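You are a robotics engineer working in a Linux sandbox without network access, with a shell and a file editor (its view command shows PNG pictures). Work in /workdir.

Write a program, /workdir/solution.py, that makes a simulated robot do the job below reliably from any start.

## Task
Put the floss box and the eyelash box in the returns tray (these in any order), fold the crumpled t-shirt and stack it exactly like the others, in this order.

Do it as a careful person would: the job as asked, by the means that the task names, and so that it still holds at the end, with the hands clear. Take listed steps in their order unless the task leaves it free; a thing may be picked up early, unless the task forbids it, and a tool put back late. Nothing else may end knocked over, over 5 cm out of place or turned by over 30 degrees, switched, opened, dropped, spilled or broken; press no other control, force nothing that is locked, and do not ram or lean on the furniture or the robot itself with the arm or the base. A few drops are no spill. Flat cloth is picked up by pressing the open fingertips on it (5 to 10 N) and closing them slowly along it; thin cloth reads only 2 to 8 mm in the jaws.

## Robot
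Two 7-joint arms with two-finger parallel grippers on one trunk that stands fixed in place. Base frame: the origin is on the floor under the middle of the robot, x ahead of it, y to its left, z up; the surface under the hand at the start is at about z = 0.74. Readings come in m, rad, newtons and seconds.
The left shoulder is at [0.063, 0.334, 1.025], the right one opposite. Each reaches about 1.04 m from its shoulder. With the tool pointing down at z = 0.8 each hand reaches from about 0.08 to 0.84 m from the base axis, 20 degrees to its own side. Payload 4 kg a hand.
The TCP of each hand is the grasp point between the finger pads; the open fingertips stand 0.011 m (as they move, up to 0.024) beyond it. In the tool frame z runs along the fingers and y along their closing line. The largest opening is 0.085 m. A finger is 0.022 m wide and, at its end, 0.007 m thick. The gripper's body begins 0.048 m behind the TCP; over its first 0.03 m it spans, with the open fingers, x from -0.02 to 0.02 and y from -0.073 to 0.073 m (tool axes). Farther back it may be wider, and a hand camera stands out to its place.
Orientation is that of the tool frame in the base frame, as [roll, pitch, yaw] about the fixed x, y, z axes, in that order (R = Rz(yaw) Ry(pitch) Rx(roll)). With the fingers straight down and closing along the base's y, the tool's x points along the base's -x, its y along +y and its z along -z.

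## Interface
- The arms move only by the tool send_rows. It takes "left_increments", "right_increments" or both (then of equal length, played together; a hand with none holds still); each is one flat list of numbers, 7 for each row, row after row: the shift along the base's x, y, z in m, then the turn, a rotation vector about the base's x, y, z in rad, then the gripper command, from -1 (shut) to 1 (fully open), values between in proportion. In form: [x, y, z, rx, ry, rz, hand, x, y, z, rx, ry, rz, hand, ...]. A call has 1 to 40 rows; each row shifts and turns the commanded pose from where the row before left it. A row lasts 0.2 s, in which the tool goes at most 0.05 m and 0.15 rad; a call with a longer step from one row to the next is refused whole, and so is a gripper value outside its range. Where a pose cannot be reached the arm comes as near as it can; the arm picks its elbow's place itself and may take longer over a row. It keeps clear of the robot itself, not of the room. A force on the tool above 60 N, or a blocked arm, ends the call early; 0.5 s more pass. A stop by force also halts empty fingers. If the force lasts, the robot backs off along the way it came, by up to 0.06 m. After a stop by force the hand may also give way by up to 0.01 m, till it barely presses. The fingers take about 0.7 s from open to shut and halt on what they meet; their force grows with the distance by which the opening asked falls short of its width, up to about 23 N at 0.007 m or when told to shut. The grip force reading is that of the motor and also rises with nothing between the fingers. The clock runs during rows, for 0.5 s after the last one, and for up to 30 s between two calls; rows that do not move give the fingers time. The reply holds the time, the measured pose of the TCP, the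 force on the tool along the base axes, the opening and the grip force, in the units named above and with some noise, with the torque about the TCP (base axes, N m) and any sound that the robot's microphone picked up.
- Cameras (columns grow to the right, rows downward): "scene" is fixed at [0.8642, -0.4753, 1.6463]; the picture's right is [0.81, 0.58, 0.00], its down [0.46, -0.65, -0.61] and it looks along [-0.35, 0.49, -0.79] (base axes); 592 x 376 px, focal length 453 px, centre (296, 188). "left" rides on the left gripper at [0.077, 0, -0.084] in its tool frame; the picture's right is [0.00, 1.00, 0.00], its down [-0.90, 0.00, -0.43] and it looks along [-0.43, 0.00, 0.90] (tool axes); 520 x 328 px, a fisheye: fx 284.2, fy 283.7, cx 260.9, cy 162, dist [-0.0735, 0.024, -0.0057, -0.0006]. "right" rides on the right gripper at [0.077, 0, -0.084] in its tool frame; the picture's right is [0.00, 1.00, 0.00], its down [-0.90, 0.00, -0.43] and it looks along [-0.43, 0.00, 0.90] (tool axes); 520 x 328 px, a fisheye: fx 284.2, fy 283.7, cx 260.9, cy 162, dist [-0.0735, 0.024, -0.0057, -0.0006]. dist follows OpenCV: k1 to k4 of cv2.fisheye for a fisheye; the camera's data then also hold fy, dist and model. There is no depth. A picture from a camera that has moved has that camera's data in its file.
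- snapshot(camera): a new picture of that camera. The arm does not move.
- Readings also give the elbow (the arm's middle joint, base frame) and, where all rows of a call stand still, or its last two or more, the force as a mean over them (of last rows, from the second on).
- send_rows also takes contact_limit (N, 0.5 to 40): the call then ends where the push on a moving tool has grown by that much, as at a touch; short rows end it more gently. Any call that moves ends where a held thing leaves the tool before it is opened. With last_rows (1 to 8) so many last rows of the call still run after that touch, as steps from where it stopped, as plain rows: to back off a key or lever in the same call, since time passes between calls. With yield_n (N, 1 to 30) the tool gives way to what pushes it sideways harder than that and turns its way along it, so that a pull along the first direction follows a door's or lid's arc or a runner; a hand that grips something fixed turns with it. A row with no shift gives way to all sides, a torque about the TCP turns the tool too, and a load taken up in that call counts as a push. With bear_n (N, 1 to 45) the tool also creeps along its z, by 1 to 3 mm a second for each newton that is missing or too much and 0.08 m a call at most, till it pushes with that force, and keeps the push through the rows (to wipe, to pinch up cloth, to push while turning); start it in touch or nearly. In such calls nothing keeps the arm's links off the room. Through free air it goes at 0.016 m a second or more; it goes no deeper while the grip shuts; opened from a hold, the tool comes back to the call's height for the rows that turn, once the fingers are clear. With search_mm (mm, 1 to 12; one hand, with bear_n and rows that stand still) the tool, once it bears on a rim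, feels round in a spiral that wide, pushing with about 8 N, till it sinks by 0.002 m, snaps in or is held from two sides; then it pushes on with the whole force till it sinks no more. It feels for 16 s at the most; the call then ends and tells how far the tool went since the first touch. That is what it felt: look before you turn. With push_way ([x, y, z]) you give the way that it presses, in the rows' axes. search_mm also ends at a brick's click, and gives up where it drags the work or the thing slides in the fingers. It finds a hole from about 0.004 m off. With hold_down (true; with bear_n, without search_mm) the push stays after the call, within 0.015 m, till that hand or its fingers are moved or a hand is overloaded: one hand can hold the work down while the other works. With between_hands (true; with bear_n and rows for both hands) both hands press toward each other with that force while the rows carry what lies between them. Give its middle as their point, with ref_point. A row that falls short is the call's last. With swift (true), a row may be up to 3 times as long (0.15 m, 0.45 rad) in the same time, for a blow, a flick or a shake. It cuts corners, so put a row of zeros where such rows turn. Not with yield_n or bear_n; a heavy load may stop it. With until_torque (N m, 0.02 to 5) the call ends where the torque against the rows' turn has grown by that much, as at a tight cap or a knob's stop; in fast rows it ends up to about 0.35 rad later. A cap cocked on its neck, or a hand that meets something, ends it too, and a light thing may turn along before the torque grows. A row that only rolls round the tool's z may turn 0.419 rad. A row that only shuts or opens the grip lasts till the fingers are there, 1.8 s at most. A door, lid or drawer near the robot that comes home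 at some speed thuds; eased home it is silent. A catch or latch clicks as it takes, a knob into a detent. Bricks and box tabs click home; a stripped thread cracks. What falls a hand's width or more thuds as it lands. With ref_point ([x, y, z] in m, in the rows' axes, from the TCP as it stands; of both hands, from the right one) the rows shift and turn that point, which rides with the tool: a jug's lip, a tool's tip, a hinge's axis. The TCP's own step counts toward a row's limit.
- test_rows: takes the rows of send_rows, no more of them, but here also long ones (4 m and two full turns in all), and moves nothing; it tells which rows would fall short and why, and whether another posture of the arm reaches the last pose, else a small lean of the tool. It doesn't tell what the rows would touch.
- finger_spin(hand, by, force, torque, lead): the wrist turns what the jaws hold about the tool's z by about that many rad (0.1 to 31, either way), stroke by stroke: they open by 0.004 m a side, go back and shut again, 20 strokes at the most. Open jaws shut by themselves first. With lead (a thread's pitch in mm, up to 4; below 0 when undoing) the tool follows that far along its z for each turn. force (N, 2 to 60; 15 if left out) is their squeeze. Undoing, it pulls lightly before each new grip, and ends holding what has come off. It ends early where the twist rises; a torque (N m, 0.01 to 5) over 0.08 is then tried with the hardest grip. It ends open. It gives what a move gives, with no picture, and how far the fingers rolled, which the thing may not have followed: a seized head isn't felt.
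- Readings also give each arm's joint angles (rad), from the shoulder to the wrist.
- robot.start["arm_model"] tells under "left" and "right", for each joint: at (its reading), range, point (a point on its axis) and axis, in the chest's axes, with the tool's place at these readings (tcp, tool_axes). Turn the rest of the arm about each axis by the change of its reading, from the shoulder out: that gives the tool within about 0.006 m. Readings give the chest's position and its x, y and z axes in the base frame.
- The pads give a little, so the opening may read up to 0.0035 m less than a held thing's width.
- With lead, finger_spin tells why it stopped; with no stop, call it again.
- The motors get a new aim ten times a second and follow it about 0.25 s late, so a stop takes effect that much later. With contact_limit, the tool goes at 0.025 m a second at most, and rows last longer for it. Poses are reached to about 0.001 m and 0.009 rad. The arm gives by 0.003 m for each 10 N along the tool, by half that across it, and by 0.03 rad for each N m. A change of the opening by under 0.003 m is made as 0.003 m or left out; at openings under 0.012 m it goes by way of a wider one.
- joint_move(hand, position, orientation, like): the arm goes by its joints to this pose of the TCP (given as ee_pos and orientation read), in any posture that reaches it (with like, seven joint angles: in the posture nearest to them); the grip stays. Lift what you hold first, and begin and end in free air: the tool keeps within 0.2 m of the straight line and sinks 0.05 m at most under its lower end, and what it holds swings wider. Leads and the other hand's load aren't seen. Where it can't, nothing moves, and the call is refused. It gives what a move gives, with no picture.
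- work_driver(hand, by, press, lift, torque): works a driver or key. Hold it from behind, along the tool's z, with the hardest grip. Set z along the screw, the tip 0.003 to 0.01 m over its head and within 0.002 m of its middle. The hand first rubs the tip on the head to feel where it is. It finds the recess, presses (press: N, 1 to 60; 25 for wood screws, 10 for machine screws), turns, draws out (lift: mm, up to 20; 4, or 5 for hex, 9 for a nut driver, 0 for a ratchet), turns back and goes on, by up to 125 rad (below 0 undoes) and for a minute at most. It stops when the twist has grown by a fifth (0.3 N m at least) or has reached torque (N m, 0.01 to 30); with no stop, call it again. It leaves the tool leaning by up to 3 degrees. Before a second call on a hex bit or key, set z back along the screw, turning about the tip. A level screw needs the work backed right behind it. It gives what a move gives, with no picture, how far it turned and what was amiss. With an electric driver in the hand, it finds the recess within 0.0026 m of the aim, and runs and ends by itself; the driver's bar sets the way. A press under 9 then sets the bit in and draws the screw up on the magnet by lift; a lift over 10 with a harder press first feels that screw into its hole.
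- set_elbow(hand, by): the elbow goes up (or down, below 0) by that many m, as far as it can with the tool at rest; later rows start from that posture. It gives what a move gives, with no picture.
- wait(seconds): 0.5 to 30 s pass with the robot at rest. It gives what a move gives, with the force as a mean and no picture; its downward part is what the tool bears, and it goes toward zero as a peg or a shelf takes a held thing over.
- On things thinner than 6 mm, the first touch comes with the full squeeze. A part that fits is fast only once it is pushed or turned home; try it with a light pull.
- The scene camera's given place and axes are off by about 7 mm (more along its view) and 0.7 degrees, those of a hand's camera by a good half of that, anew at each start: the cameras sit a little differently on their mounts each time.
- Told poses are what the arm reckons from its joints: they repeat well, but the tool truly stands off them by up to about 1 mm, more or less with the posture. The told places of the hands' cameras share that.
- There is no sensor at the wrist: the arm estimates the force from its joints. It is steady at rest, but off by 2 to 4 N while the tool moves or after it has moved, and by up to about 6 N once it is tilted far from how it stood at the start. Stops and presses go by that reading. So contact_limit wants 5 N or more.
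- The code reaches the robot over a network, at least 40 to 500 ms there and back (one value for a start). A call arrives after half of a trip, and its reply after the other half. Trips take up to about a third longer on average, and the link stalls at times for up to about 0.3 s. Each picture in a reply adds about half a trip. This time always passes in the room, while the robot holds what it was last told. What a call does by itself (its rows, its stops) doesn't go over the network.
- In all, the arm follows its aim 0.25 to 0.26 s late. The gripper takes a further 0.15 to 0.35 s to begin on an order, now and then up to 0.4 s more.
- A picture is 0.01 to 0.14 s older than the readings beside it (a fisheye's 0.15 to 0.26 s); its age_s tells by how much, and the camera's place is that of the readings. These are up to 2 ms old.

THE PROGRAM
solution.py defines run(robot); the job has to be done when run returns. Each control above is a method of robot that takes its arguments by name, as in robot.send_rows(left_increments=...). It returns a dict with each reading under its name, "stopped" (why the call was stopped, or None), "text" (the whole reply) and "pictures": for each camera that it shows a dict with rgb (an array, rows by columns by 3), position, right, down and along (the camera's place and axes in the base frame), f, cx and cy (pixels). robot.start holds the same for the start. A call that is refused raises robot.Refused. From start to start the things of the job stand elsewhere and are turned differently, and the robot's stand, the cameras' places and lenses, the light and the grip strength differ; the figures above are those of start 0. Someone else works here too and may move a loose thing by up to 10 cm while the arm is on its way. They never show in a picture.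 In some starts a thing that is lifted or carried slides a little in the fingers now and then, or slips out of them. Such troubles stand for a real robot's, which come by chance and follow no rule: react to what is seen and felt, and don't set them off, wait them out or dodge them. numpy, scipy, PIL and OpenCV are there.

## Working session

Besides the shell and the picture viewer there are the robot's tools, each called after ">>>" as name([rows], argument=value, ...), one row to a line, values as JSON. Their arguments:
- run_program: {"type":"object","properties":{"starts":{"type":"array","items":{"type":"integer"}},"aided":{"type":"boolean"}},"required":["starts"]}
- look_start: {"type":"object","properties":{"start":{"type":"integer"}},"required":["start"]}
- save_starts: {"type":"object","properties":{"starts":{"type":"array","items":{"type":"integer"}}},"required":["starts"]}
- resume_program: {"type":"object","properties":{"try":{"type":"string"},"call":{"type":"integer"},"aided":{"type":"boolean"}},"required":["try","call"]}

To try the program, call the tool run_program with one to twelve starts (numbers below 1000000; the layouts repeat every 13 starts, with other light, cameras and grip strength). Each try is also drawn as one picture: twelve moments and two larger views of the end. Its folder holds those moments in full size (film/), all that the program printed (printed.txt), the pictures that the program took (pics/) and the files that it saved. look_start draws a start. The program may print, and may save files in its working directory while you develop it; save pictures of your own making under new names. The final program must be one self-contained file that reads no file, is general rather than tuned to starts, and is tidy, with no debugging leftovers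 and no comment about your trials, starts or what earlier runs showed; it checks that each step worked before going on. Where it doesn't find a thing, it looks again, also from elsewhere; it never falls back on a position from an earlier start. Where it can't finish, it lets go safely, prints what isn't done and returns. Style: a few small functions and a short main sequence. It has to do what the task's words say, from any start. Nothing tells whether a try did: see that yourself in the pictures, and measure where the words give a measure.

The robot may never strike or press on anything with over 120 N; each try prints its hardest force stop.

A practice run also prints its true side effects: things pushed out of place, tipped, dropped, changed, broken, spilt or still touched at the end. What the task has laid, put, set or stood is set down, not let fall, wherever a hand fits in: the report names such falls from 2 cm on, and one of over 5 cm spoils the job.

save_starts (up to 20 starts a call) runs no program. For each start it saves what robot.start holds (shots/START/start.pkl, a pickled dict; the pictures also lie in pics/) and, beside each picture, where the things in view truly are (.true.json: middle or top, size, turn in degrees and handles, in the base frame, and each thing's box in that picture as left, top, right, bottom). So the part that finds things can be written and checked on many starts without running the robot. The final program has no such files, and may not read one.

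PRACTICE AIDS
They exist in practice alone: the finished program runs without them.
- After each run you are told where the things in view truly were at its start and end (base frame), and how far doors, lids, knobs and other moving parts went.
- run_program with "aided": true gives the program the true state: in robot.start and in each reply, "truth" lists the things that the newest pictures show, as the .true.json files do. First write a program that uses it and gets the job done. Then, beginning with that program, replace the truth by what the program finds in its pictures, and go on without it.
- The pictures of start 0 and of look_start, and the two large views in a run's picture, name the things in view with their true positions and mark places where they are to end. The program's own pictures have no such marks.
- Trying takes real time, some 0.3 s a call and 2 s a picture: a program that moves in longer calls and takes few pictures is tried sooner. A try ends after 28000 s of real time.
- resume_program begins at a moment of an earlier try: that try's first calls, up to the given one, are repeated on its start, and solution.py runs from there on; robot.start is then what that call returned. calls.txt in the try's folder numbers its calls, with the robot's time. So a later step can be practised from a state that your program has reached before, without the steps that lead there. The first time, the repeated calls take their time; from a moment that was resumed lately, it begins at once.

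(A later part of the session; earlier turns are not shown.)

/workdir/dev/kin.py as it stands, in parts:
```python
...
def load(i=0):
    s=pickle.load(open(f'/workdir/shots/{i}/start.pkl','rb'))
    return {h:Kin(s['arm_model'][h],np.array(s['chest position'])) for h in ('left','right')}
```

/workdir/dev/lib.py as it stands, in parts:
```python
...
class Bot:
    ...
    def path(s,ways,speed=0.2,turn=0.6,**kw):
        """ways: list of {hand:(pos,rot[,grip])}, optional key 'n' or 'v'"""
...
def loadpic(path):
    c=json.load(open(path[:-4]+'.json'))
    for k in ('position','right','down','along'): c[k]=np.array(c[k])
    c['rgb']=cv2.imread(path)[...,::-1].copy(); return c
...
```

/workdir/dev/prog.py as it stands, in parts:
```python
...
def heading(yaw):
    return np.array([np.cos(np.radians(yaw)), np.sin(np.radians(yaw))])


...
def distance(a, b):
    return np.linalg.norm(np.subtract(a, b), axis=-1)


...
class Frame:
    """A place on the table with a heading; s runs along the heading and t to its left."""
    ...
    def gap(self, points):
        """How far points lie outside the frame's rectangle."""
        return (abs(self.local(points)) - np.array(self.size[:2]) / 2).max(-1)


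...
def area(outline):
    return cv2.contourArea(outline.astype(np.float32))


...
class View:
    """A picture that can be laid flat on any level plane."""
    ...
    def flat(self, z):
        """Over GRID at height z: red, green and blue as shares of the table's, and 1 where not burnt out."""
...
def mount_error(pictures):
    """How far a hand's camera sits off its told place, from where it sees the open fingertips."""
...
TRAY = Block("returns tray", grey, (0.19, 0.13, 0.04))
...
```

View /workdir/tmp/z.png

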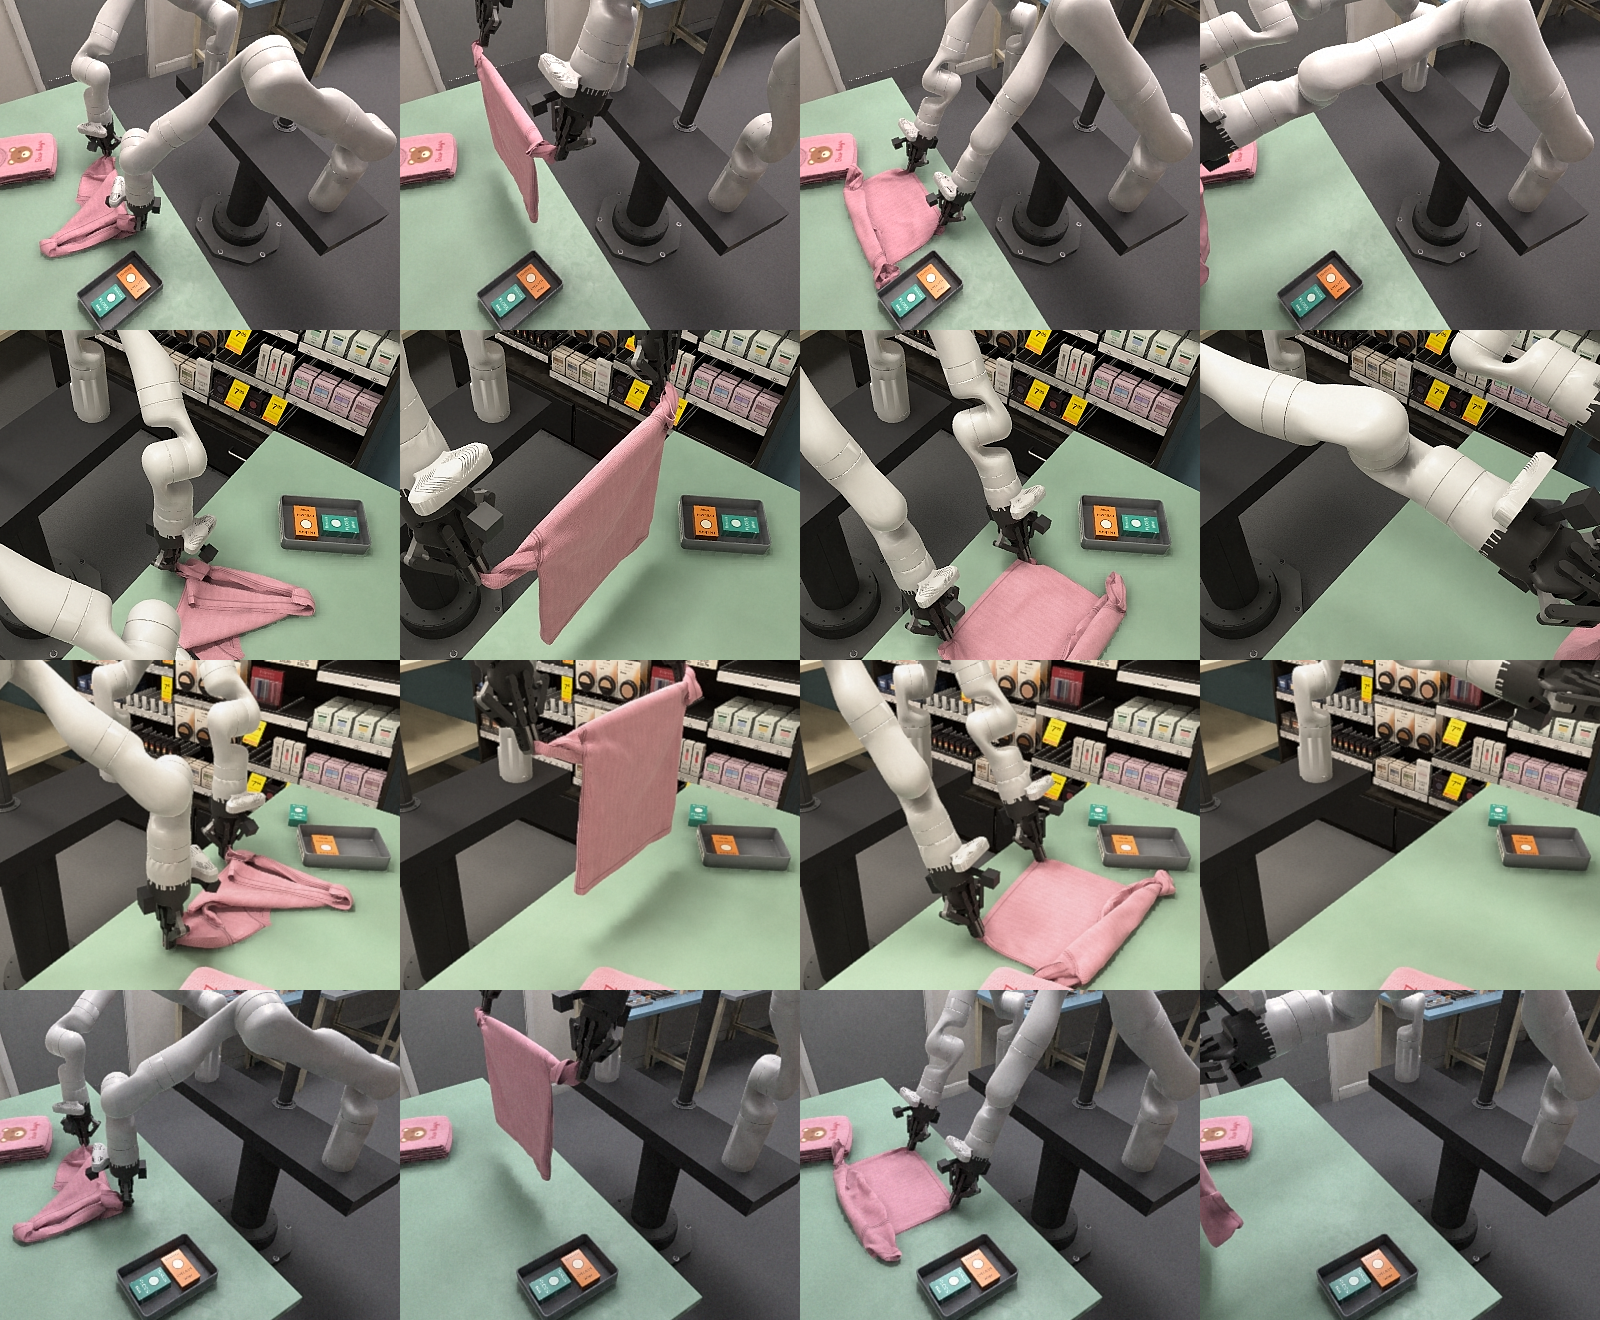

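```bash
cd /workdir; cat runs/0{2,3}*/log.txt | grep '\] !' | sed -E 's/^\[[0-9]+ [0-9]+s\] //; s/-?[0-9]+\.?[0-9]*/N/g' | sed -E "s/'(left|right)_mean force: \[N, N, N\]',? ?//g" | cut -c1-200 | sort | uniq -c | sort -rn | head -20; grep -h 'trouble' runs/03*/log.txt | cut -c1-200; cat runs/03[34]*/printed.txt | sort | uniq -c; cat runs/034_start3/calls.txt | sed -n 56,70p | cut -c1-200; grep -h '\] box' runs/034_start*/log.txt | awk '{print $4,$5}' | tr '\n' ';'
```

```text
    426 ! send_rows None []
     13 ! send_rows None ['right hand out of reach, approached as far as the arm can: row N (row N: joint N at its end (N is at the shoulder); short by N m and N rad)']
     12 ! wait None []
      7 ! send_rows None ['left hand out of reach, approached as far as the arm can: row N (row N: joint N at its end (N is at the shoulder); short by N m and N rad)']
      6 ! send_rows stopped in row N (right hand): the force on the tool changed by as much as was asked; the commanded pose now lies on the row's line, as far along as the tool got ["stopped in row N (right 
      1 ! send_rows stopped in row N (right hand): the arm was blocked (hand on something outside); the commanded pose is now the measured one ['stopped in row N (right hand): the arm was blocked (hand on som
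      1 ! send_rows stopped in row N (left hand): the force on the tool changed by as much as was asked; the commanded pose now lies on the row's line, as far along as the tool got ["stopped in row N (left ha
      1 ! send_rows None ['heard: crack']
[38 88s] trouble a hand did not reach its place
      2 
      2            ~~~~~~~^^^^^^^^^^^^^^^^^^^^^^^^^^^^^^^^^^^^^^^^^^^^^^^^^^^^^^^^^^^^^^^^^^^
      2     raise Trouble("a hand did not reach its place")
      2   File "/workdir/dev/prog.py", line 174, in go
      2 CRASH go({hand: shifted(self.pose(hand), by) for hand in hands}, **options)
      4 Not done: a hand did not reach its place
      1 Not done: a move was stopped: stopped in row 3 (right hand): the arm was blocked (hand on something outside); the commanded pose is now the measured one
      2 Not done: the cloth is not in the fingers
      1 Not done: the eyelash box did not get into the tray
      1 Not done: the shirt does not lie flat
      2 prog.Trouble: a hand did not reach its place
56 117.1 s snapshot
57 120.4 s send_rows
58 122.2 s send_rows
59 125.2 s send_rows
60 125.4 s snapshot
61 129.4 s send_rows
62 132.3 s send_rows
63 132.5 s snapshot
64 137.5 s send_rows
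65 139.0 s send_rows
66 140.2 s send_rows
67 142.4 s send_rows
68 142.7 s snapshot
69 143.2 s snapshot
70 145.9 s send_rows
0.0493 11.7;0.0493 11.9;0.0493 11.9;0.0493 11.7;0.0444 14.2;0.0444 13.9;0.0496 8.8;0.0496 9.1;0.0448 9.8;0.0448 9.3;0.0496 6.4;0.0496 5.9;0.0496 6.0;0.0496 5.3;0.045 7.5;0.045 8.1;0.049 12.4;0.049 12.2;0.0445 12.5;0.0445 12.7;0.0496 11.1;0.0493 11.6;0.0493 11.9;0.0493 11.7;0.0411 0.0;0.0411 0.0;0.0496 10.1;0.0491 13.0;0.0496 11.4;0.0496 11.0;0.0443 11.3;0.0443 12.0;0.0495 7.7;0.0495 7.9;0.0495 7.8;0.0495 8.0;0.0449 7.2;0.0449 7.7;0.0497 7.3;0.0497 7.2;0.0497 7.2;0.0497 7.7;0.0447 6.9;0.0447 7.3;0.0496 9.2;0.0496 9.1;0.0496 8.8;0.0496 8.7;0.0448 7.3;0.0448 7.5;0.0496 8.0;0.0496 8.2;0.0496 8.4;0.0496 8.2;0.0449 9.6;0.0449 9.4;0.0495 8.3;0.0495 8.1;0.0495 7.8;0.0495 8.4;0.0449 8.5;0.0449 8.2;
```

```bash
cd /workdir; ls runs/034_start3; grep -v 'mean force' runs/034_start2/log.txt | sed -n 1,45p | cut -c1-170; grep -v 'mean force' runs/034_start20/log.txt | cut -c1-150 | head -50
```

```text
calls.txt
film
film.png
log.txt
pics
printed.txt
solution.py
top00.npy
top00.png
top01.npy
top01.png
top02.npy
top02.png
[0 0s] P {'hem_in': 0.012, 'narrow': 0.002, 'lift': 0.18, 'taut': 0.004, 'back': 0.003, 'bulge': 0.009, 'taper': 0, 'short': -0.014, 't2': 0.035, 'lean2': 40, 'o2': 0.06,
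[11 22s] fit returns tray 0.53 [0.76 0.35] 34.0
[11 22s] fit returns tray 0.86 [0.76 0.36] 34.0
[11 22s] fit returns tray 0.79 [0.76  0.362] 33.0
[11 22s] fit returns tray 0.79 [0.76  0.364] 34.0
[11 22s] fit returns tray 0.49 [0.762 0.37 ] 32.0
[11 22s] fit returns tray 0.34 [ 0.436 -0.356] -90.0
[11 22s] fit returns tray 0.33 [ 0.84  -0.634] 0.0
[11 22s] fit returns tray 0.55 [0.762 0.362] 34.0
[13 28s] fit returns tray 0.83 [0.76 0.36] 34.0
[17 32s] pile [ 0.849 -0.242] 11.8 [0.222 0.182] 0.801 [0.1   0.107]
[17 32s] table 0.5 0.504 0.08500000000000021
[17 32s] fit eyelash box 0.25 [0.724 0.262] -89.0
[17 32s] fit eyelash box 0.42 [ 0.57  -0.304] -80.0
[17 32s] fit eyelash box 0.52 [ 0.572 -0.302] -79.0
[17 32s] fit eyelash box 0.49 [ 0.574 -0.31 ] -78.0
[17 32s] fit eyelash box 0.79 [ 0.57  -0.314] -77.0
[17 32s] fit eyelash box 0.25 [ 0.572 -0.146] -89.0
[17 32s] fit eyelash box 0.52 [ 0.576 -0.316] -78.0
[17 32s] fit eyelash box 0.25 [0.638 0.042] -89.0
[19 40s] fit eyelash box 0.89 [ 0.574 -0.318] -77.0
[22 46s] box 0.0496 11.1
[24 50s] ! send_rows stopped in row 2 (right hand): the force on the tool changed by as much as was asked; the commanded pose now lies on the row's line, as far along as 
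[24 50s] box 0.0493 11.6
[29 57s] fit eyelash box 0.78 [ 0.568 -0.198] -55.0
[31 61s] fit eyelash box 0.74 [ 0.564 -0.198] -55.0
[34 67s] box 0.0493 11.9
[36 74s] box 0.0493 11.7
[41 80s] fit eyelash box 0.84 [0.73  0.338] -57.0
[41 80s] fit floss box 0.8 [0.572 0.346] -66.0
[41 80s] fit floss box 0.51 [0.576 0.354] -63.0
[41 80s] fit floss box 0.73 [0.576 0.352] -66.0
[41 80s] fit floss box 0.25 [ 0.616 -0.02 ] 3.0
[41 80s] fit floss box 0.46 [0.576 0.35 ] -72.0
[41 80s] fit floss box 0.45 [0.578 0.342] -60.0
[41 80s] fit floss box 0.42 [0.58 0.34] -62.0
[41 80s] fit floss box 0.69 [0.58  0.346] -66.0
[43 86s] fit floss box 0.89 [0.574 0.348] -66.0
[46 91s] box 0.0411 0.0
[48 98s] box 0.0411 0.0
[53 103s] fit floss box 0.22 [0.716 0.354] -63.0
[55 105s] fit floss box 0.07 [0.724 0.296] -90.0
[57 108s] fit floss box 0.09 [0.724 0.302] -90.0
[59 110s] fit floss box 0.87 [0.728 0.338] -57.0
[62 113s] top00 own [[0.812, 0.17, 0.763], [0.619, 0.092, 0.771], [0.637, -0.148, 0.741], [0.544, 0.169, 0.753]] neck [0.728, 0.088, 0.742] open 0.42 TOP 0.788
[0 0s] P {'hem_in': 0.012, 'narrow': 0.002, 'lift': 0.18, 'taut': 0.004, 'back': 0.003, 'bulge': 0.009, 'taper': 0, 'short': -0.014, 't2': 0.035, 'lea
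[11 22s] fit returns tray 0.83 [0.73  0.322] 0.0
[11 22s] fit returns tray 0.77 [0.722 0.324] 0.0
[11 22s] fit returns tray 0.71 [0.722 0.322] 0.0
[11 22s] fit returns tray 0.65 [0.72  0.324] 0.0
[11 22s] fit returns tray 0.38 [0.4  0.14] -90.0
[11 22s] fit returns tray 0.42 [ 0.402 -0.402] 0.0
[11 22s] fit returns tray 0.41 [ 1.016 -0.686] -90.0
[11 22s] fit returns tray 0.53 [0.722 0.314] 0.0
[13 28s] fit returns tray 0.76 [0.722 0.322] 0.0
[17 33s] pile [ 0.818 -0.312] 2.3 [0.223 0.185] 0.795 [0.101 0.108]
[17 33s] table 0.494 0.498 0.02500000000000016
[17 33s] fit eyelash box 0.49 [0.4  0.67] -86.0
[17 33s] fit eyelash box 0.25 [0.558 0.15 ] -90.0
[17 33s] fit eyelash box 0.25 [0.658 0.488] 0.0
[17 33s] fit eyelash box 0.49 [ 0.628 -0.352] -68.0
[17 33s] fit eyelash box 0.25 [ 0.63  -0.328] 25.0
[17 33s] fit eyelash box 0.55 [ 0.624 -0.358] -69.0
[17 33s] fit eyelash box 0.25 [ 0.682 -0.508] -90.0
[17 33s] fit eyelash box 0.31 [0.48  0.532] 80.0
[19 41s] fit eyelash box 0.25 [0.466 0.17 ] -90.0
[21 44s] fit eyelash box 0.68 [0.4   0.612] 0.0
[23 48s] fit eyelash box 0.17 [0.56 0.64] 86.0
[25 51s] fit eyelash box 0.16 [0.414 0.476] 5.0
[27 54s] fit eyelash box 0.25 [0.464 0.55 ] -90.0
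[29 56s] fit eyelash box 0.25 [0.464 0.666] -90.0
[31 58s] fit eyelash box 0.16 [0.416 0.476] 6.0
[33 61s] fit eyelash box 0.25 [0.464 0.168] 89.0
[35 64s] fit eyelash box 0.68 [0.4   0.612] 0.0
[37 69s] fit eyelash box 0.18 [0.558 0.606] -90.0
[39 71s] fit eyelash box 0.16 [0.402 0.474] 5.0
[41 73s] fit eyelash box 0.25 [0.448 0.568] 3.0
[43 76s] fit eyelash box 0.25 [0.466 0.666] -90.0
[45 78s] fit eyelash box 0.16 [0.402 0.474] 5.0
[47 81s] fit eyelash box 0.26 [0.466 0.166] -90.0
[49 84s] fit eyelash box 0.66 [0.4  0.61] 0.0
[51 88s] fit eyelash box 0.18 [0.556 0.606] -90.0
[53 91s] fit eyelash box 0.16 [0.404 0.472] 5.0
[55 94s] fit eyelash box 0.26 [0.466 0.548] -90.0
[57 96s] fit eyelash box 0.25 [0.448 0.65 ] 0.0
[59 98s] fit eyelash box 0.16 [0.416 0.474] 6.0
[61 101s] fit eyelash box 0.25 [0.464 0.168] -90.0
[63 104s] fit eyelash box 0.67 [0.4   0.612] 0.0
[65 108s] fit eyelash box 0.18 [0.556 0.608] -90.0
[67 111s] fit eyelash box 0.16 [0.404 0.474] 5.0
[69 114s] fit eyelash box 0.25 [0.448 0.566] 0.0
[71 116s] fit eyelash box 0.25 [0.446 0.65 ] -1.0
[73 118s] fit eyelash box 0.16 [0.414 0.476] 5.0
[75 121s] fit eyelash box 0.25 [0.464 0.168] -90.0
[77 124s] fit eyelash box 0.64 [0.4   0.612] 0.0
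```

```bash
cd /workdir; ls shots | tr '\n' ' '; ls shots/300 shots/300/pics; python3 - <<'E'
import json,glob
for k in range(300,320):
    T={}
    for f in glob.glob(f'shots/{k}/pics/*.true.json'):
        d=json.load(open(f))
        for t in (d if isinstance(d,list) else d.get('things',d)): T[t['name']]=t
    print(k%13,{n:(t.get('centre'),t.get('yaw')) for n,t in T.items() if 'box' in n or 'tray' in n}, [n for n in T if 'box' not in n and 'tray' not in n] if k<302 else len(T))
E
cat dev/t_box.py | head -40
```

```text
0 1 10 11 12 13 14 15 16 17 18 19 2 3 300 301 302 303 304 305 306 307 308 309 310 311 312 313 314 315 316 317 318 319 4 5 6 7 8 9 shots/300:
pics
start.pkl

shots/300/pics:
000_left.json
000_left.png
000_left.true.json
000_right.json
000_right.png
000_right.true.json
000_scene.json
000_scene.png
000_scene.true.json
1 {'floss box': ([0.56, 0.291, 0.752], -7.0), 'eyelash box': ([0.607, -0.238, 0.75], 172.0), 'returns tray': ([0.754, 0.329, 0.76], -75.0)} ['returns', 'pink t-shirt']
2 {'floss box': ([0.573, 0.348, 0.752], 25.0), 'eyelash box': ([0.572, -0.317, 0.75], -167.0), 'returns tray': ([0.758, 0.358, 0.76], -56.0)} ['returns', 'pink t-shirt']
3 {'floss box': ([0.562, 0.297, 0.752], -5.0), 'eyelash box': ([0.604, -0.387, 0.75], -173.0), 'returns tray': ([0.746, 0.31, 0.76], -76.0)} 6
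4 {'floss box': ([0.588, 0.247, 0.752], -18.0), 'eyelash box': ([0.616, -0.31, 0.75], 159.0), 'returns tray': ([0.753, 0.304, 0.76], -64.0)} 5
5 {'floss box': ([0.583, 0.322, 0.752], -11.0), 'eyelash box': ([0.573, -0.231, 0.75], -143.0), 'returns tray': ([0.747, 0.352, 0.76], -57.0)} 5
6 {'floss box': ([0.574, 0.383, 0.752], -17.0), 'eyelash box': ([0.598, -0.225, 0.75], 175.0), 'returns tray': ([0.742, 0.448, 0.76], -115.0)} 5
7 {'floss box': ([0.569, 0.292, 0.752], -9.0), 'eyelash box': ([0.625, -0.354, 0.75], -159.0), 'returns tray': ([0.726, 0.322, 0.76], -91.0)} 6
8 {'floss box': ([0.552, 0.221, 0.752], -20.0), 'eyelash box': ([0.6, -0.345, 0.75], -172.0), 'returns tray': ([0.719, 0.387, 0.76], -89.0)} 5
9 {'floss box': ([0.563, 0.392, 0.752], 8.0), 'eyelash box': ([0.567, -0.233, 0.75], 164.0)} 5
10 {'floss box': ([0.578, 0.235, 0.752], -15.0), 'eyelash box': ([0.573, -0.362, 0.75], 164.0), 'returns tray': ([0.739, 0.258, 0.76], -108.0)} 6
11 {'floss box': ([0.565, 0.236, 0.752], 15.0), 'eyelash box': ([0.614, -0.287, 0.75], -179.0), 'returns tray': ([0.745, 0.4, 0.76], -109.0)} 6
12 {'floss box': ([0.604, 0.231, 0.752], -15.0), 'eyelash box': ([0.571, -0.399, 0.75], 153.0), 'returns tray': ([0.728, 0.4, 0.76], -92.0)} 6
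0 {'floss box': ([0.592, 0.32, 0.752], 15.0), 'eyelash box': ([0.583, -0.277, 0.75], -165.0), 'returns tray': ([0.767, 0.358, 0.76], -89.0)} 5
1 {'floss box': ([0.56, 0.291, 0.752], -7.0), 'eyelash box': ([0.607, -0.238, 0.75], 172.0), 'returns tray': ([0.754, 0.329, 0.76], -75.0)} 5
2 {'floss box': ([0.573, 0.348, 0.752], 25.0), 'eyelash box': ([0.572, -0.317, 0.75], -167.0)} 5
3 {'floss box': ([0.562, 0.297, 0.752], -5.0), 'eyelash box': ([0.604, -0.387, 0.75], -173.0), 'returns tray': ([0.746, 0.31, 0.76], -76.0)} 5
4 {'floss box': ([0.588, 0.247, 0.752], -18.0), 'eyelash box': ([0.616, -0.31, 0.75], 159.0), 'returns tray': ([0.753, 0.304, 0.76], -64.0)} 5
5 {'floss box': ([0.583, 0.322, 0.752], -11.0), 'eyelash box': ([0.573, -0.231, 0.75], -143.0), 'returns tray': ([0.747, 0.352, 0.76], -57.0)} 5
6 {'floss box': ([0.574, 0.383, 0.752], -17.0), 'eyelash box': ([0.598, -0.225, 0.75], 175.0), 'returns tray': ([0.742, 0.448, 0.76], -115.0)} 5
7 {'floss box': ([0.569, 0.292, 0.752], -9.0), 'eyelash box': ([0.625, -0.354, 0.75], -159.0), 'returns tray': ([0.726, 0.322, 0.76], -91.0)} 6
import sys,glob,json; sys.path.insert(0,'/workdir/dev')
from lib import loadpic,HANDS
from see import *
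rows=[]
for r in sorted(glob.glob('runs/013_*')):
    T={t['name']:t for t in json.load(open(r+'/truth.json'))}
    row=[]
    for h,n in (('left','floss box'),('right','eyelash box')):
        cs=[loadpic(f) for f in sorted(glob.glob(r+f'/pics/*_{h}.png'))]
        sc=loadpic(r+'/pics/000_scene.png')
        for c in [cs[i] for i in (0,1,3,5,6)]+[sc]:
            a=View(c).flat(0.762); i,j=((np.array(T[n]['centre'][:2])-ORIGIN)/RES).round().astype(int)
            row.append(cv2.resize(np.nan_to_num(np.clip(a[i-32:i+32,j-32:j+32,:3]*150,0,255)).astype(np.uint8)[::-1,::-1,::-1],None,fx=2,fy=2,interpolation=cv2.INTER_CUBIC))
    rows.append(np.hstack(row))
cv2.imwrite('tmp/z.png',np.vstack(rows))
```

```bash
cd /workdir; cat > dev/t_box2.py <<'E'
import sys,glob,json,pickle,os; sys.path.insert(0,'/workdir/dev')
from lib import loadpic
import numpy as np,cv2,prog
TR={}
for k in list(range(20))+list(range(300,320)):
    for f in glob.glob(f'/workdir/shots/{k}/pics/*.true.json'):
        d=json.load(open(f))
        for t in (d if isinstance(d,list) else d.get('things',d)): TR.setdefault(k%13,{})[t['name']]=t
def first(r):
    pics={h:[loadpic(f) for f in sorted(glob.glob(f'{r}/pics/*_{h}.png'))[:4]] for h in prog.SIDE}
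    m={h:prog.mount_error(pics[h]) for h in pics}
    return {h:[prog.View(p,m[h]) for p in pics[h]] for h in pics}
if __name__=='__main__':
    rows=[]
    for r in sorted(glob.glob('runs/03[34]_*')):
        T=TR[int(r.split('start')[-1])%13]; V=first(r); row=[]
        for h,n in (('left','floss box'),('right','eyelash box')):
            for v in V[h]:
                a=v.flat(0.762); i,j=((np.array(T[n]['centre'][:2])-prog.ORIGIN)/prog.RES).round().astype(int)
                row.append(cv2.resize(np.nan_to_num(np.clip(a[i-32:i+32,j-32:j+32,:3]*150,0,255)).astype(np.uint8)[::-1,::-1,::-1],None,fx=1.5,fy=1.5,interpolation=cv2.INTER_CUBIC))
        row=np.hstack(row); cv2.putText(row,r[5:].replace('start',''),(0,10),0,0.4,(0,0,255),1); rows.append(row)
    cv2.imwrite('tmp/z.png',np.hstack([np.vstack(rows[:12]),np.vstack(rows[12:])]))
E
python3 dev/t_box2.py
```

```text
(no output)
```

View /workdir/tmp/z.png

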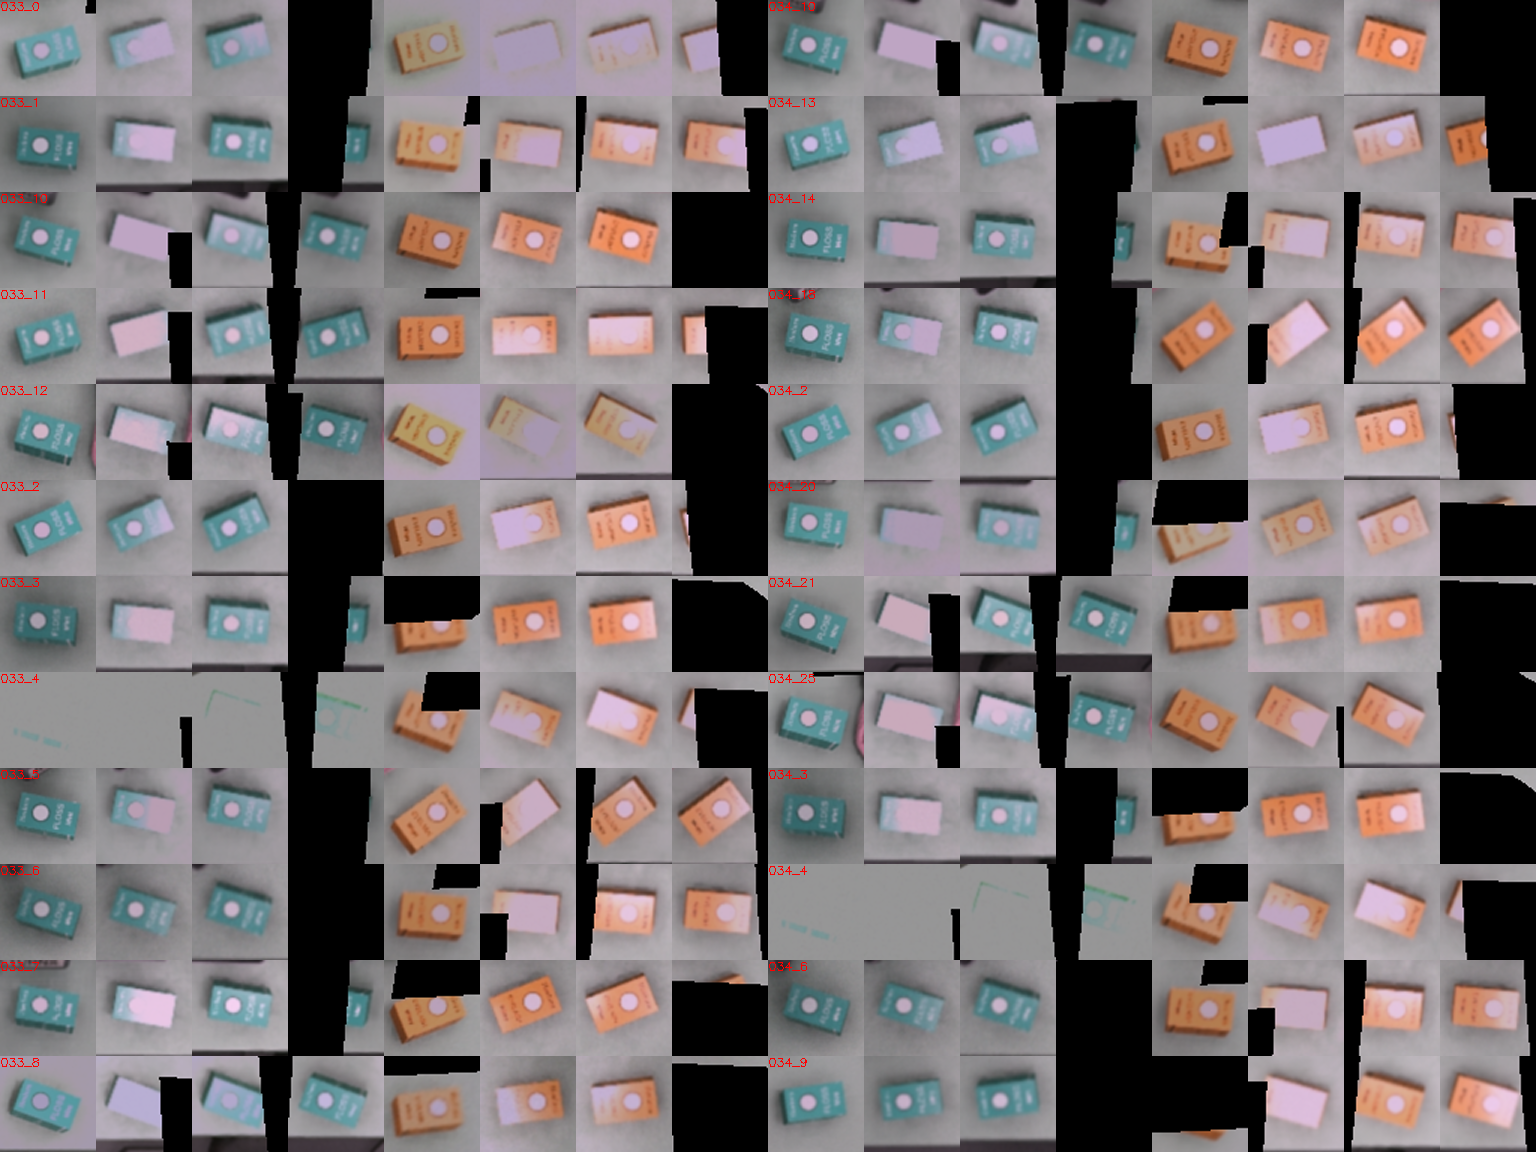

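```bash
cd /workdir; grep -v 'mean force' runs/034_start4/log.txt | cut -c1-170 | sed -n 2,60p; ls runs/034_start4/pics | grep png | tr '\n' ' '; python3 - <<'E'
import sys,glob; sys.path.insert(0,'dev')
import prog,numpy as np,cv2
from lib import loadpic
r='runs/034_start4'
for h in prog.SIDE:
    pics=[loadpic(f) for f in sorted(glob.glob(f'{r}/pics/*_{h}.png'))[:4]]; print(h,prog.mount_error(pics))
fs=sorted(glob.glob(r+'/pics/*_right.png'))[-2:]
for f in fs: c=loadpic(f); print(f,c['position'],c['along'],c.get('age_s'))
cv2.imwrite('tmp/z.png',np.hstack([cv2.imread(f) for f in fs]+[cv2.resize(cv2.imread(r+'/top01.png'),None,fx=328/360,fy=328/360)]))
E
```

```text
[11 22s] fit returns tray 0.33 [0.408 0.128] -90.0
[11 22s] fit returns tray 0.45 [ 0.4   -0.406] 0.0
[11 22s] fit returns tray 0.36 [ 1.034 -0.698] -90.0
[11 22s] fit returns tray 0.61 [0.75  0.306] 26.0
[13 27s] fit returns tray 0.84 [0.75  0.304] 26.0
[17 34s] pile [ 0.853 -0.401] 12.5 [0.225 0.184] 0.792 [0.101 0.108]
[17 34s] table 0.496 0.5 -0.01999999999999988
[17 34s] fit eyelash box 0.61 [ 0.618 -0.31 ] 68.0
[17 34s] fit eyelash box 0.34 [ 0.618 -0.308] 68.0
[17 34s] fit eyelash box 0.25 [ 0.662 -0.494] 0.0
[17 34s] fit eyelash box 0.27 [0.476 0.546] 81.0
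[19 42s] fit eyelash box 0.91 [ 0.618 -0.31 ] 69.0
[22 47s] box 0.0496 9.2
[24 53s] box 0.0496 9.1
[29 59s] fit eyelash box 0.79 [ 0.562 -0.188] -55.0
[33 68s] box 0.0496 8.8
[35 73s] box 0.0496 8.7
[40 80s] fit eyelash box 0.85 [0.714 0.286] -64.0
[40 80s] fit floss box 0.72 [0.588 0.242] 73.0
[40 80s] fit floss box 0.67 [0.584 0.246] 74.0
[40 80s] fit floss box 0.66 [0.584 0.246] 72.0
[40 80s] fit floss box 0.32 [0.588 0.252] 77.0
[44 90s] box 0.0448 7.3
[46 97s] box 0.0448 7.5
[51 104s] fit floss box 0.87 [0.78  0.322] 26.0
[55 108s] top00 own [[0.894, 0.083, 0.762], [0.69, 0.04, 0.771], [0.666, -0.2, 0.741], [0.63, 0.129, 0.753]] neck [0.797, 0.017, 0.742] open 0.42 TOP 0.788
[55 108s] hem [ 0.661 -0.032] -1.9 0.264 [0.197 0.164] 0.281 0.0583
[55 108s] tips [[ 0.63800001  0.146     ]
 [ 0.65399998 -0.19599999]] -5.321453231202213 {'left': (array([0.647, 0.138]), array([180.,   0., -45.])), 'right': (array([ 0.658, -0.185]), array([180.,   0.,  50.]))}
[59 118s] snap
[59 118s] hold {'left': (0.0032, [0.0, -0.2, 9.4], 34.0), 'right': (0.0051, [2.1, 1.8, 6.2], 7.1)}
[62 124s] snap
[62 124s] hold {'left': (0.0032, [0.6, -2.5, -0.4], 34.2), 'right': (0.0051, [1.2, 5.6, -1.1], 8.5)}
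[69 137s] top01 own [[0.612, 0.163, 0.742], [0.653, -0.155, 0.747], [0.836, -0.22, 0.744], [0.787, 0.221, 0.743]] neck [0.8, 0.008, 0.746] open 0.57 TOP 0.781
[69 137s] hem [ 0.616 -0.003] 6.6 0.313 [0.155 0.135] 0.267 0.0815
[73 144s] snap
[73 144s] hold {'left': (0.0, [1.9, -1.0, 4.3], 25.2), 'right': (0.0019, [-0.8, -0.6, 4.3], 33.5)}
[78 153s] end real 535 {'name': 'pink t-shirt', 'centre': [0.781, 0.008, 0.751], 'corners': [[0.845, 0.203, 0.771], [0.601, 0.148, 0.742], [0.648, -0.152, 0.747], [0.835,
000_left.png 000_right.png 000_scene.png 006_left.png 007_right.png 009_left.png 010_right.png 013_left.png 014_right.png 017_right.png 019_right.png 022_right.png 025_right.png 038_right.png 052_right.png 066_right.png 069_right.png 071_right.png 076_scene.png 079_scene.png 085_right.png 087_right.png 092_scene.png left [0.00351 0.      0.004  ]
right [ 0.00108  0.0009  -0.0035 ]
runs/034_start4/pics/085_right.png [0.6236 0.0353 1.2036] [ 0.1413  0.093  -0.9856] 0.183
runs/034_start4/pics/087_right.png [ 0.6918 -0.1198  1.2107] [-0.0117 -0.002  -0.9999] 0.17
```

View /workdir/tmp/z.png

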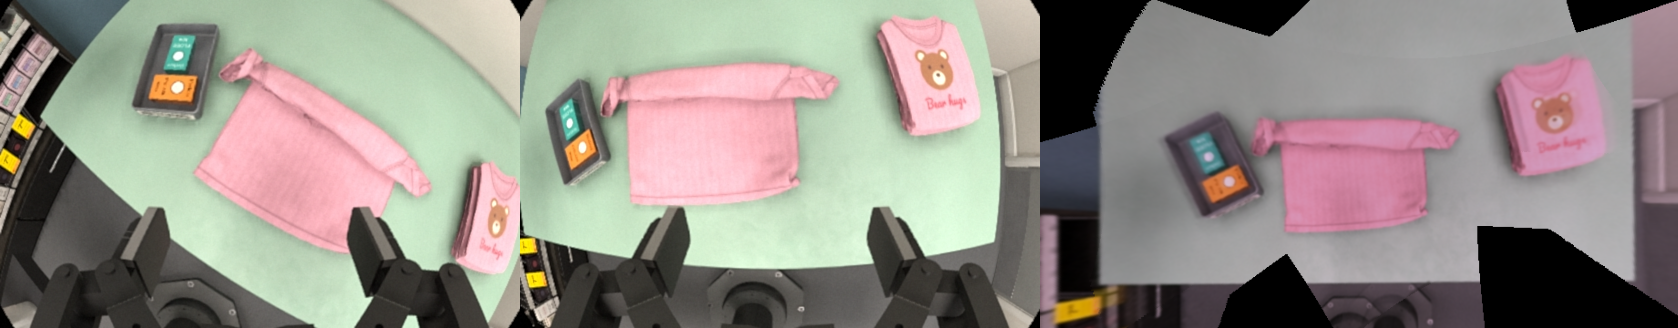

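```bash
cd /workdir; python3 - <<'E'
import sys,glob,re; sys.path.insert(0,'dev')
import prog,numpy as np,cv2
from itertools import combinations
for r in sorted(glob.glob('runs/03[34]_*'),key=lambda r:int(r.split('start')[-1])%13):
    try: o=np.load(r+'/top00.npy')
    except: continue
    log=open(r+'/log.txt').read(); num=lambda l:[float(x) for x in re.findall(r'-?\d+\.?\d*(?:e-?\d+)?',l)]
    p=num(re.search(r'\] pile (.*)',log).group(1)); pile=prog.Frame(p[:2],p[2],(p[3],p[4],0.06))
    p=num(re.findall(r'fit returns tray (.*)',log)[-1]); tray=prog.Frame(p[1:3],p[3],prog.TRAY.size)
    hull=cv2.convexHull(o.astype(np.float32))[:,0].astype(float)
    t=np.array(sorted(max(combinations(hull,3),key=lambda three:prog.distance(three,np.roll(three,1,0)).sum()),key=lambda tip:-(tip@prog.heading(20))))
    print(r[5:],int(r.split('start')[-1])%13,'area',round(prog.area(o),3),'yspan',np.ptp(o[:,1]).round(3),t.round(2).tolist(),'x',(t[:,0]).round(2),'h20',(t@prog.heading(20)).round(2),'sides',prog.distance(t,np.roll(t,1,0)).round(2),'room',np.minimum(pile.gap(t),tray.gap(t)).round(3))
E
```

```text
034_start13 0 area 0.058 yspan 0.358 [[0.94, 0.2], [0.62, 0.21], [0.68, -0.11]] x [0.94 0.62 0.68] h20 [0.95 0.66 0.6 ] sides [0.41 0.32 0.33] room [0.092 0.08  0.079]
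033_start0 0 area 0.06 yspan 0.364 [[0.95, 0.2], [0.63, 0.22], [0.67, -0.12]] x [0.95 0.63 0.67] h20 [0.96 0.67 0.59] sides [0.42 0.31 0.34] room [0.099 0.07  0.077]
033_start1 1 area 0.059 yspan 0.418 [[0.85, 0.2], [0.77, -0.21], [0.56, 0.05]] x [0.85 0.77 0.56] h20 [0.87 0.65 0.55] sides [0.32 0.41 0.33] room [0.088 0.032 0.167]
034_start14 1 area 0.06 yspan 0.426 [[0.84, 0.2], [0.78, -0.21], [0.56, 0.05]] x [0.84 0.78 0.56] h20 [0.86 0.66 0.55] sides [0.32 0.42 0.34] room [0.085 0.031 0.165]
034_start2 2 area 0.061 yspan 0.368 [[0.86, 0.2], [0.54, 0.18], [0.63, -0.15]] x [0.86 0.54 0.63] h20 [0.88 0.57 0.54] sides [0.42 0.32 0.34] room [0.124 0.188 0.086]
033_start2 2 area 0.061 yspan 0.368 [[0.86, 0.2], [0.54, 0.18], [0.63, -0.15]] x [0.86 0.54 0.63] h20 [0.88 0.57 0.54] sides [0.42 0.32 0.34] room [0.128 0.188 0.088]
033_start3 3 area 0.06 yspan 0.358 [[0.91, 0.09], [0.6, 0.16], [0.59, -0.18]] x [0.91 0.6  0.59] h20 [0.89 0.62 0.5 ] sides [0.41 0.32 0.34] room [0.188 0.085 0.173]
034_start3 3 area 0.06 yspan 0.358 [[0.91, 0.09], [0.6, 0.16], [0.59, -0.18]] x [0.91 0.6  0.59] h20 [0.89 0.62 0.5 ] sides [0.41 0.32 0.34] room [0.188 0.085 0.172]
034_start4 4 area 0.058 yspan 0.36 [[0.94, 0.1], [0.64, 0.15], [0.65, -0.2]] x [0.94 0.64 0.65] h20 [0.92 0.65 0.55] sides [0.42 0.31 0.34] room [0.2   0.075 0.151]
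033_start5 5 area 0.059 yspan 0.404 [[0.83, 0.17], [0.7, -0.22], [0.53, 0.05]] x [0.83 0.7  0.53] h20 [0.84 0.59 0.51] sides [0.32 0.41 0.33] room [0.128 0.036 0.253]
034_start18 5 area 0.059 yspan 0.406 [[0.83, 0.17], [0.7, -0.22], [0.53, 0.06]] x [0.83 0.7  0.53] h20 [0.84 0.58 0.51] sides [0.32 0.41 0.33] room [0.131 0.038 0.25 ]
034_start6 6 area 0.06 yspan 0.362 [[0.91, 0.2], [0.6, 0.25], [0.61, -0.09]] x [0.91 0.6  0.61] h20 [0.92 0.64 0.55] sides [0.42 0.32 0.34] room [0.163 0.177 0.094]
033_start7 7 area 0.059 yspan 0.36 [[0.89, 0.18], [0.57, 0.17], [0.64, -0.15]] x [0.89 0.57 0.64] h20 [0.9  0.59 0.55] sides [0.41 0.32 0.33] room [0.077 0.087 0.068]
033_start8 8 area 0.06 yspan 0.366 [[0.98, 0.08], [0.67, 0.15], [0.67, -0.19]] x [0.98 0.67 0.67] h20 [0.95 0.68 0.56] sides [0.42 0.32 0.34] room [0.241 0.173 0.104]
034_start21 8 area 0.058 yspan 0.354 [[0.98, 0.09], [0.67, 0.14], [0.67, -0.19]] x [0.98 0.67 0.67] h20 [0.95 0.68 0.57] sides [0.42 0.32 0.33] room [0.229 0.179 0.102]
034_start9 9 area 0.06 yspan 0.398 [[0.82, 0.3], [0.66, -0.08], [0.51, 0.21]] x [0.82 0.66 0.51] h20 [0.87 0.59 0.55] sides [0.32 0.41 0.33] room [0.126 0.164 0.192]
034_start10 10 area 0.059 yspan 0.38 [[0.92, 0.1], [0.61, 0.06], [0.71, -0.26]] x [0.92 0.61 0.71] h20 [0.9  0.59 0.58] sides [0.42 0.32 0.33] room [0.128 0.168 0.109]
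033_start10 10 area 0.059 yspan 0.382 [[0.92, 0.1], [0.61, 0.05], [0.71, -0.26]] x [0.92 0.61 0.71] h20 [0.9  0.59 0.58] sides [0.42 0.32 0.33] room [0.128 0.172 0.109]
033_start11 11 area 0.059 yspan 0.376 [[0.88, 0.14], [0.56, 0.09], [0.67, -0.22]] x [0.88 0.56 0.67] h20 [0.87 0.56 0.55] sides [0.42 0.32 0.33] room [0.139 0.29  0.049]
034_start25 12 area 0.061 yspan 0.362 [[0.85, 0.15], [0.52, 0.12], [0.61, -0.19]] x [0.85 0.52 0.61] h20 [0.85 0.53 0.5 ] sides [0.42 0.32 0.33] room [0.187 0.22  0.155]
033_start12 12 area 0.06 yspan 0.362 [[0.85, 0.14], [0.53, 0.13], [0.61, -0.19]] x [0.85 0.53 0.61] h20 [0.85 0.54 0.5 ] sides [0.41 0.32 0.33] room [0.186 0.215 0.158]
```

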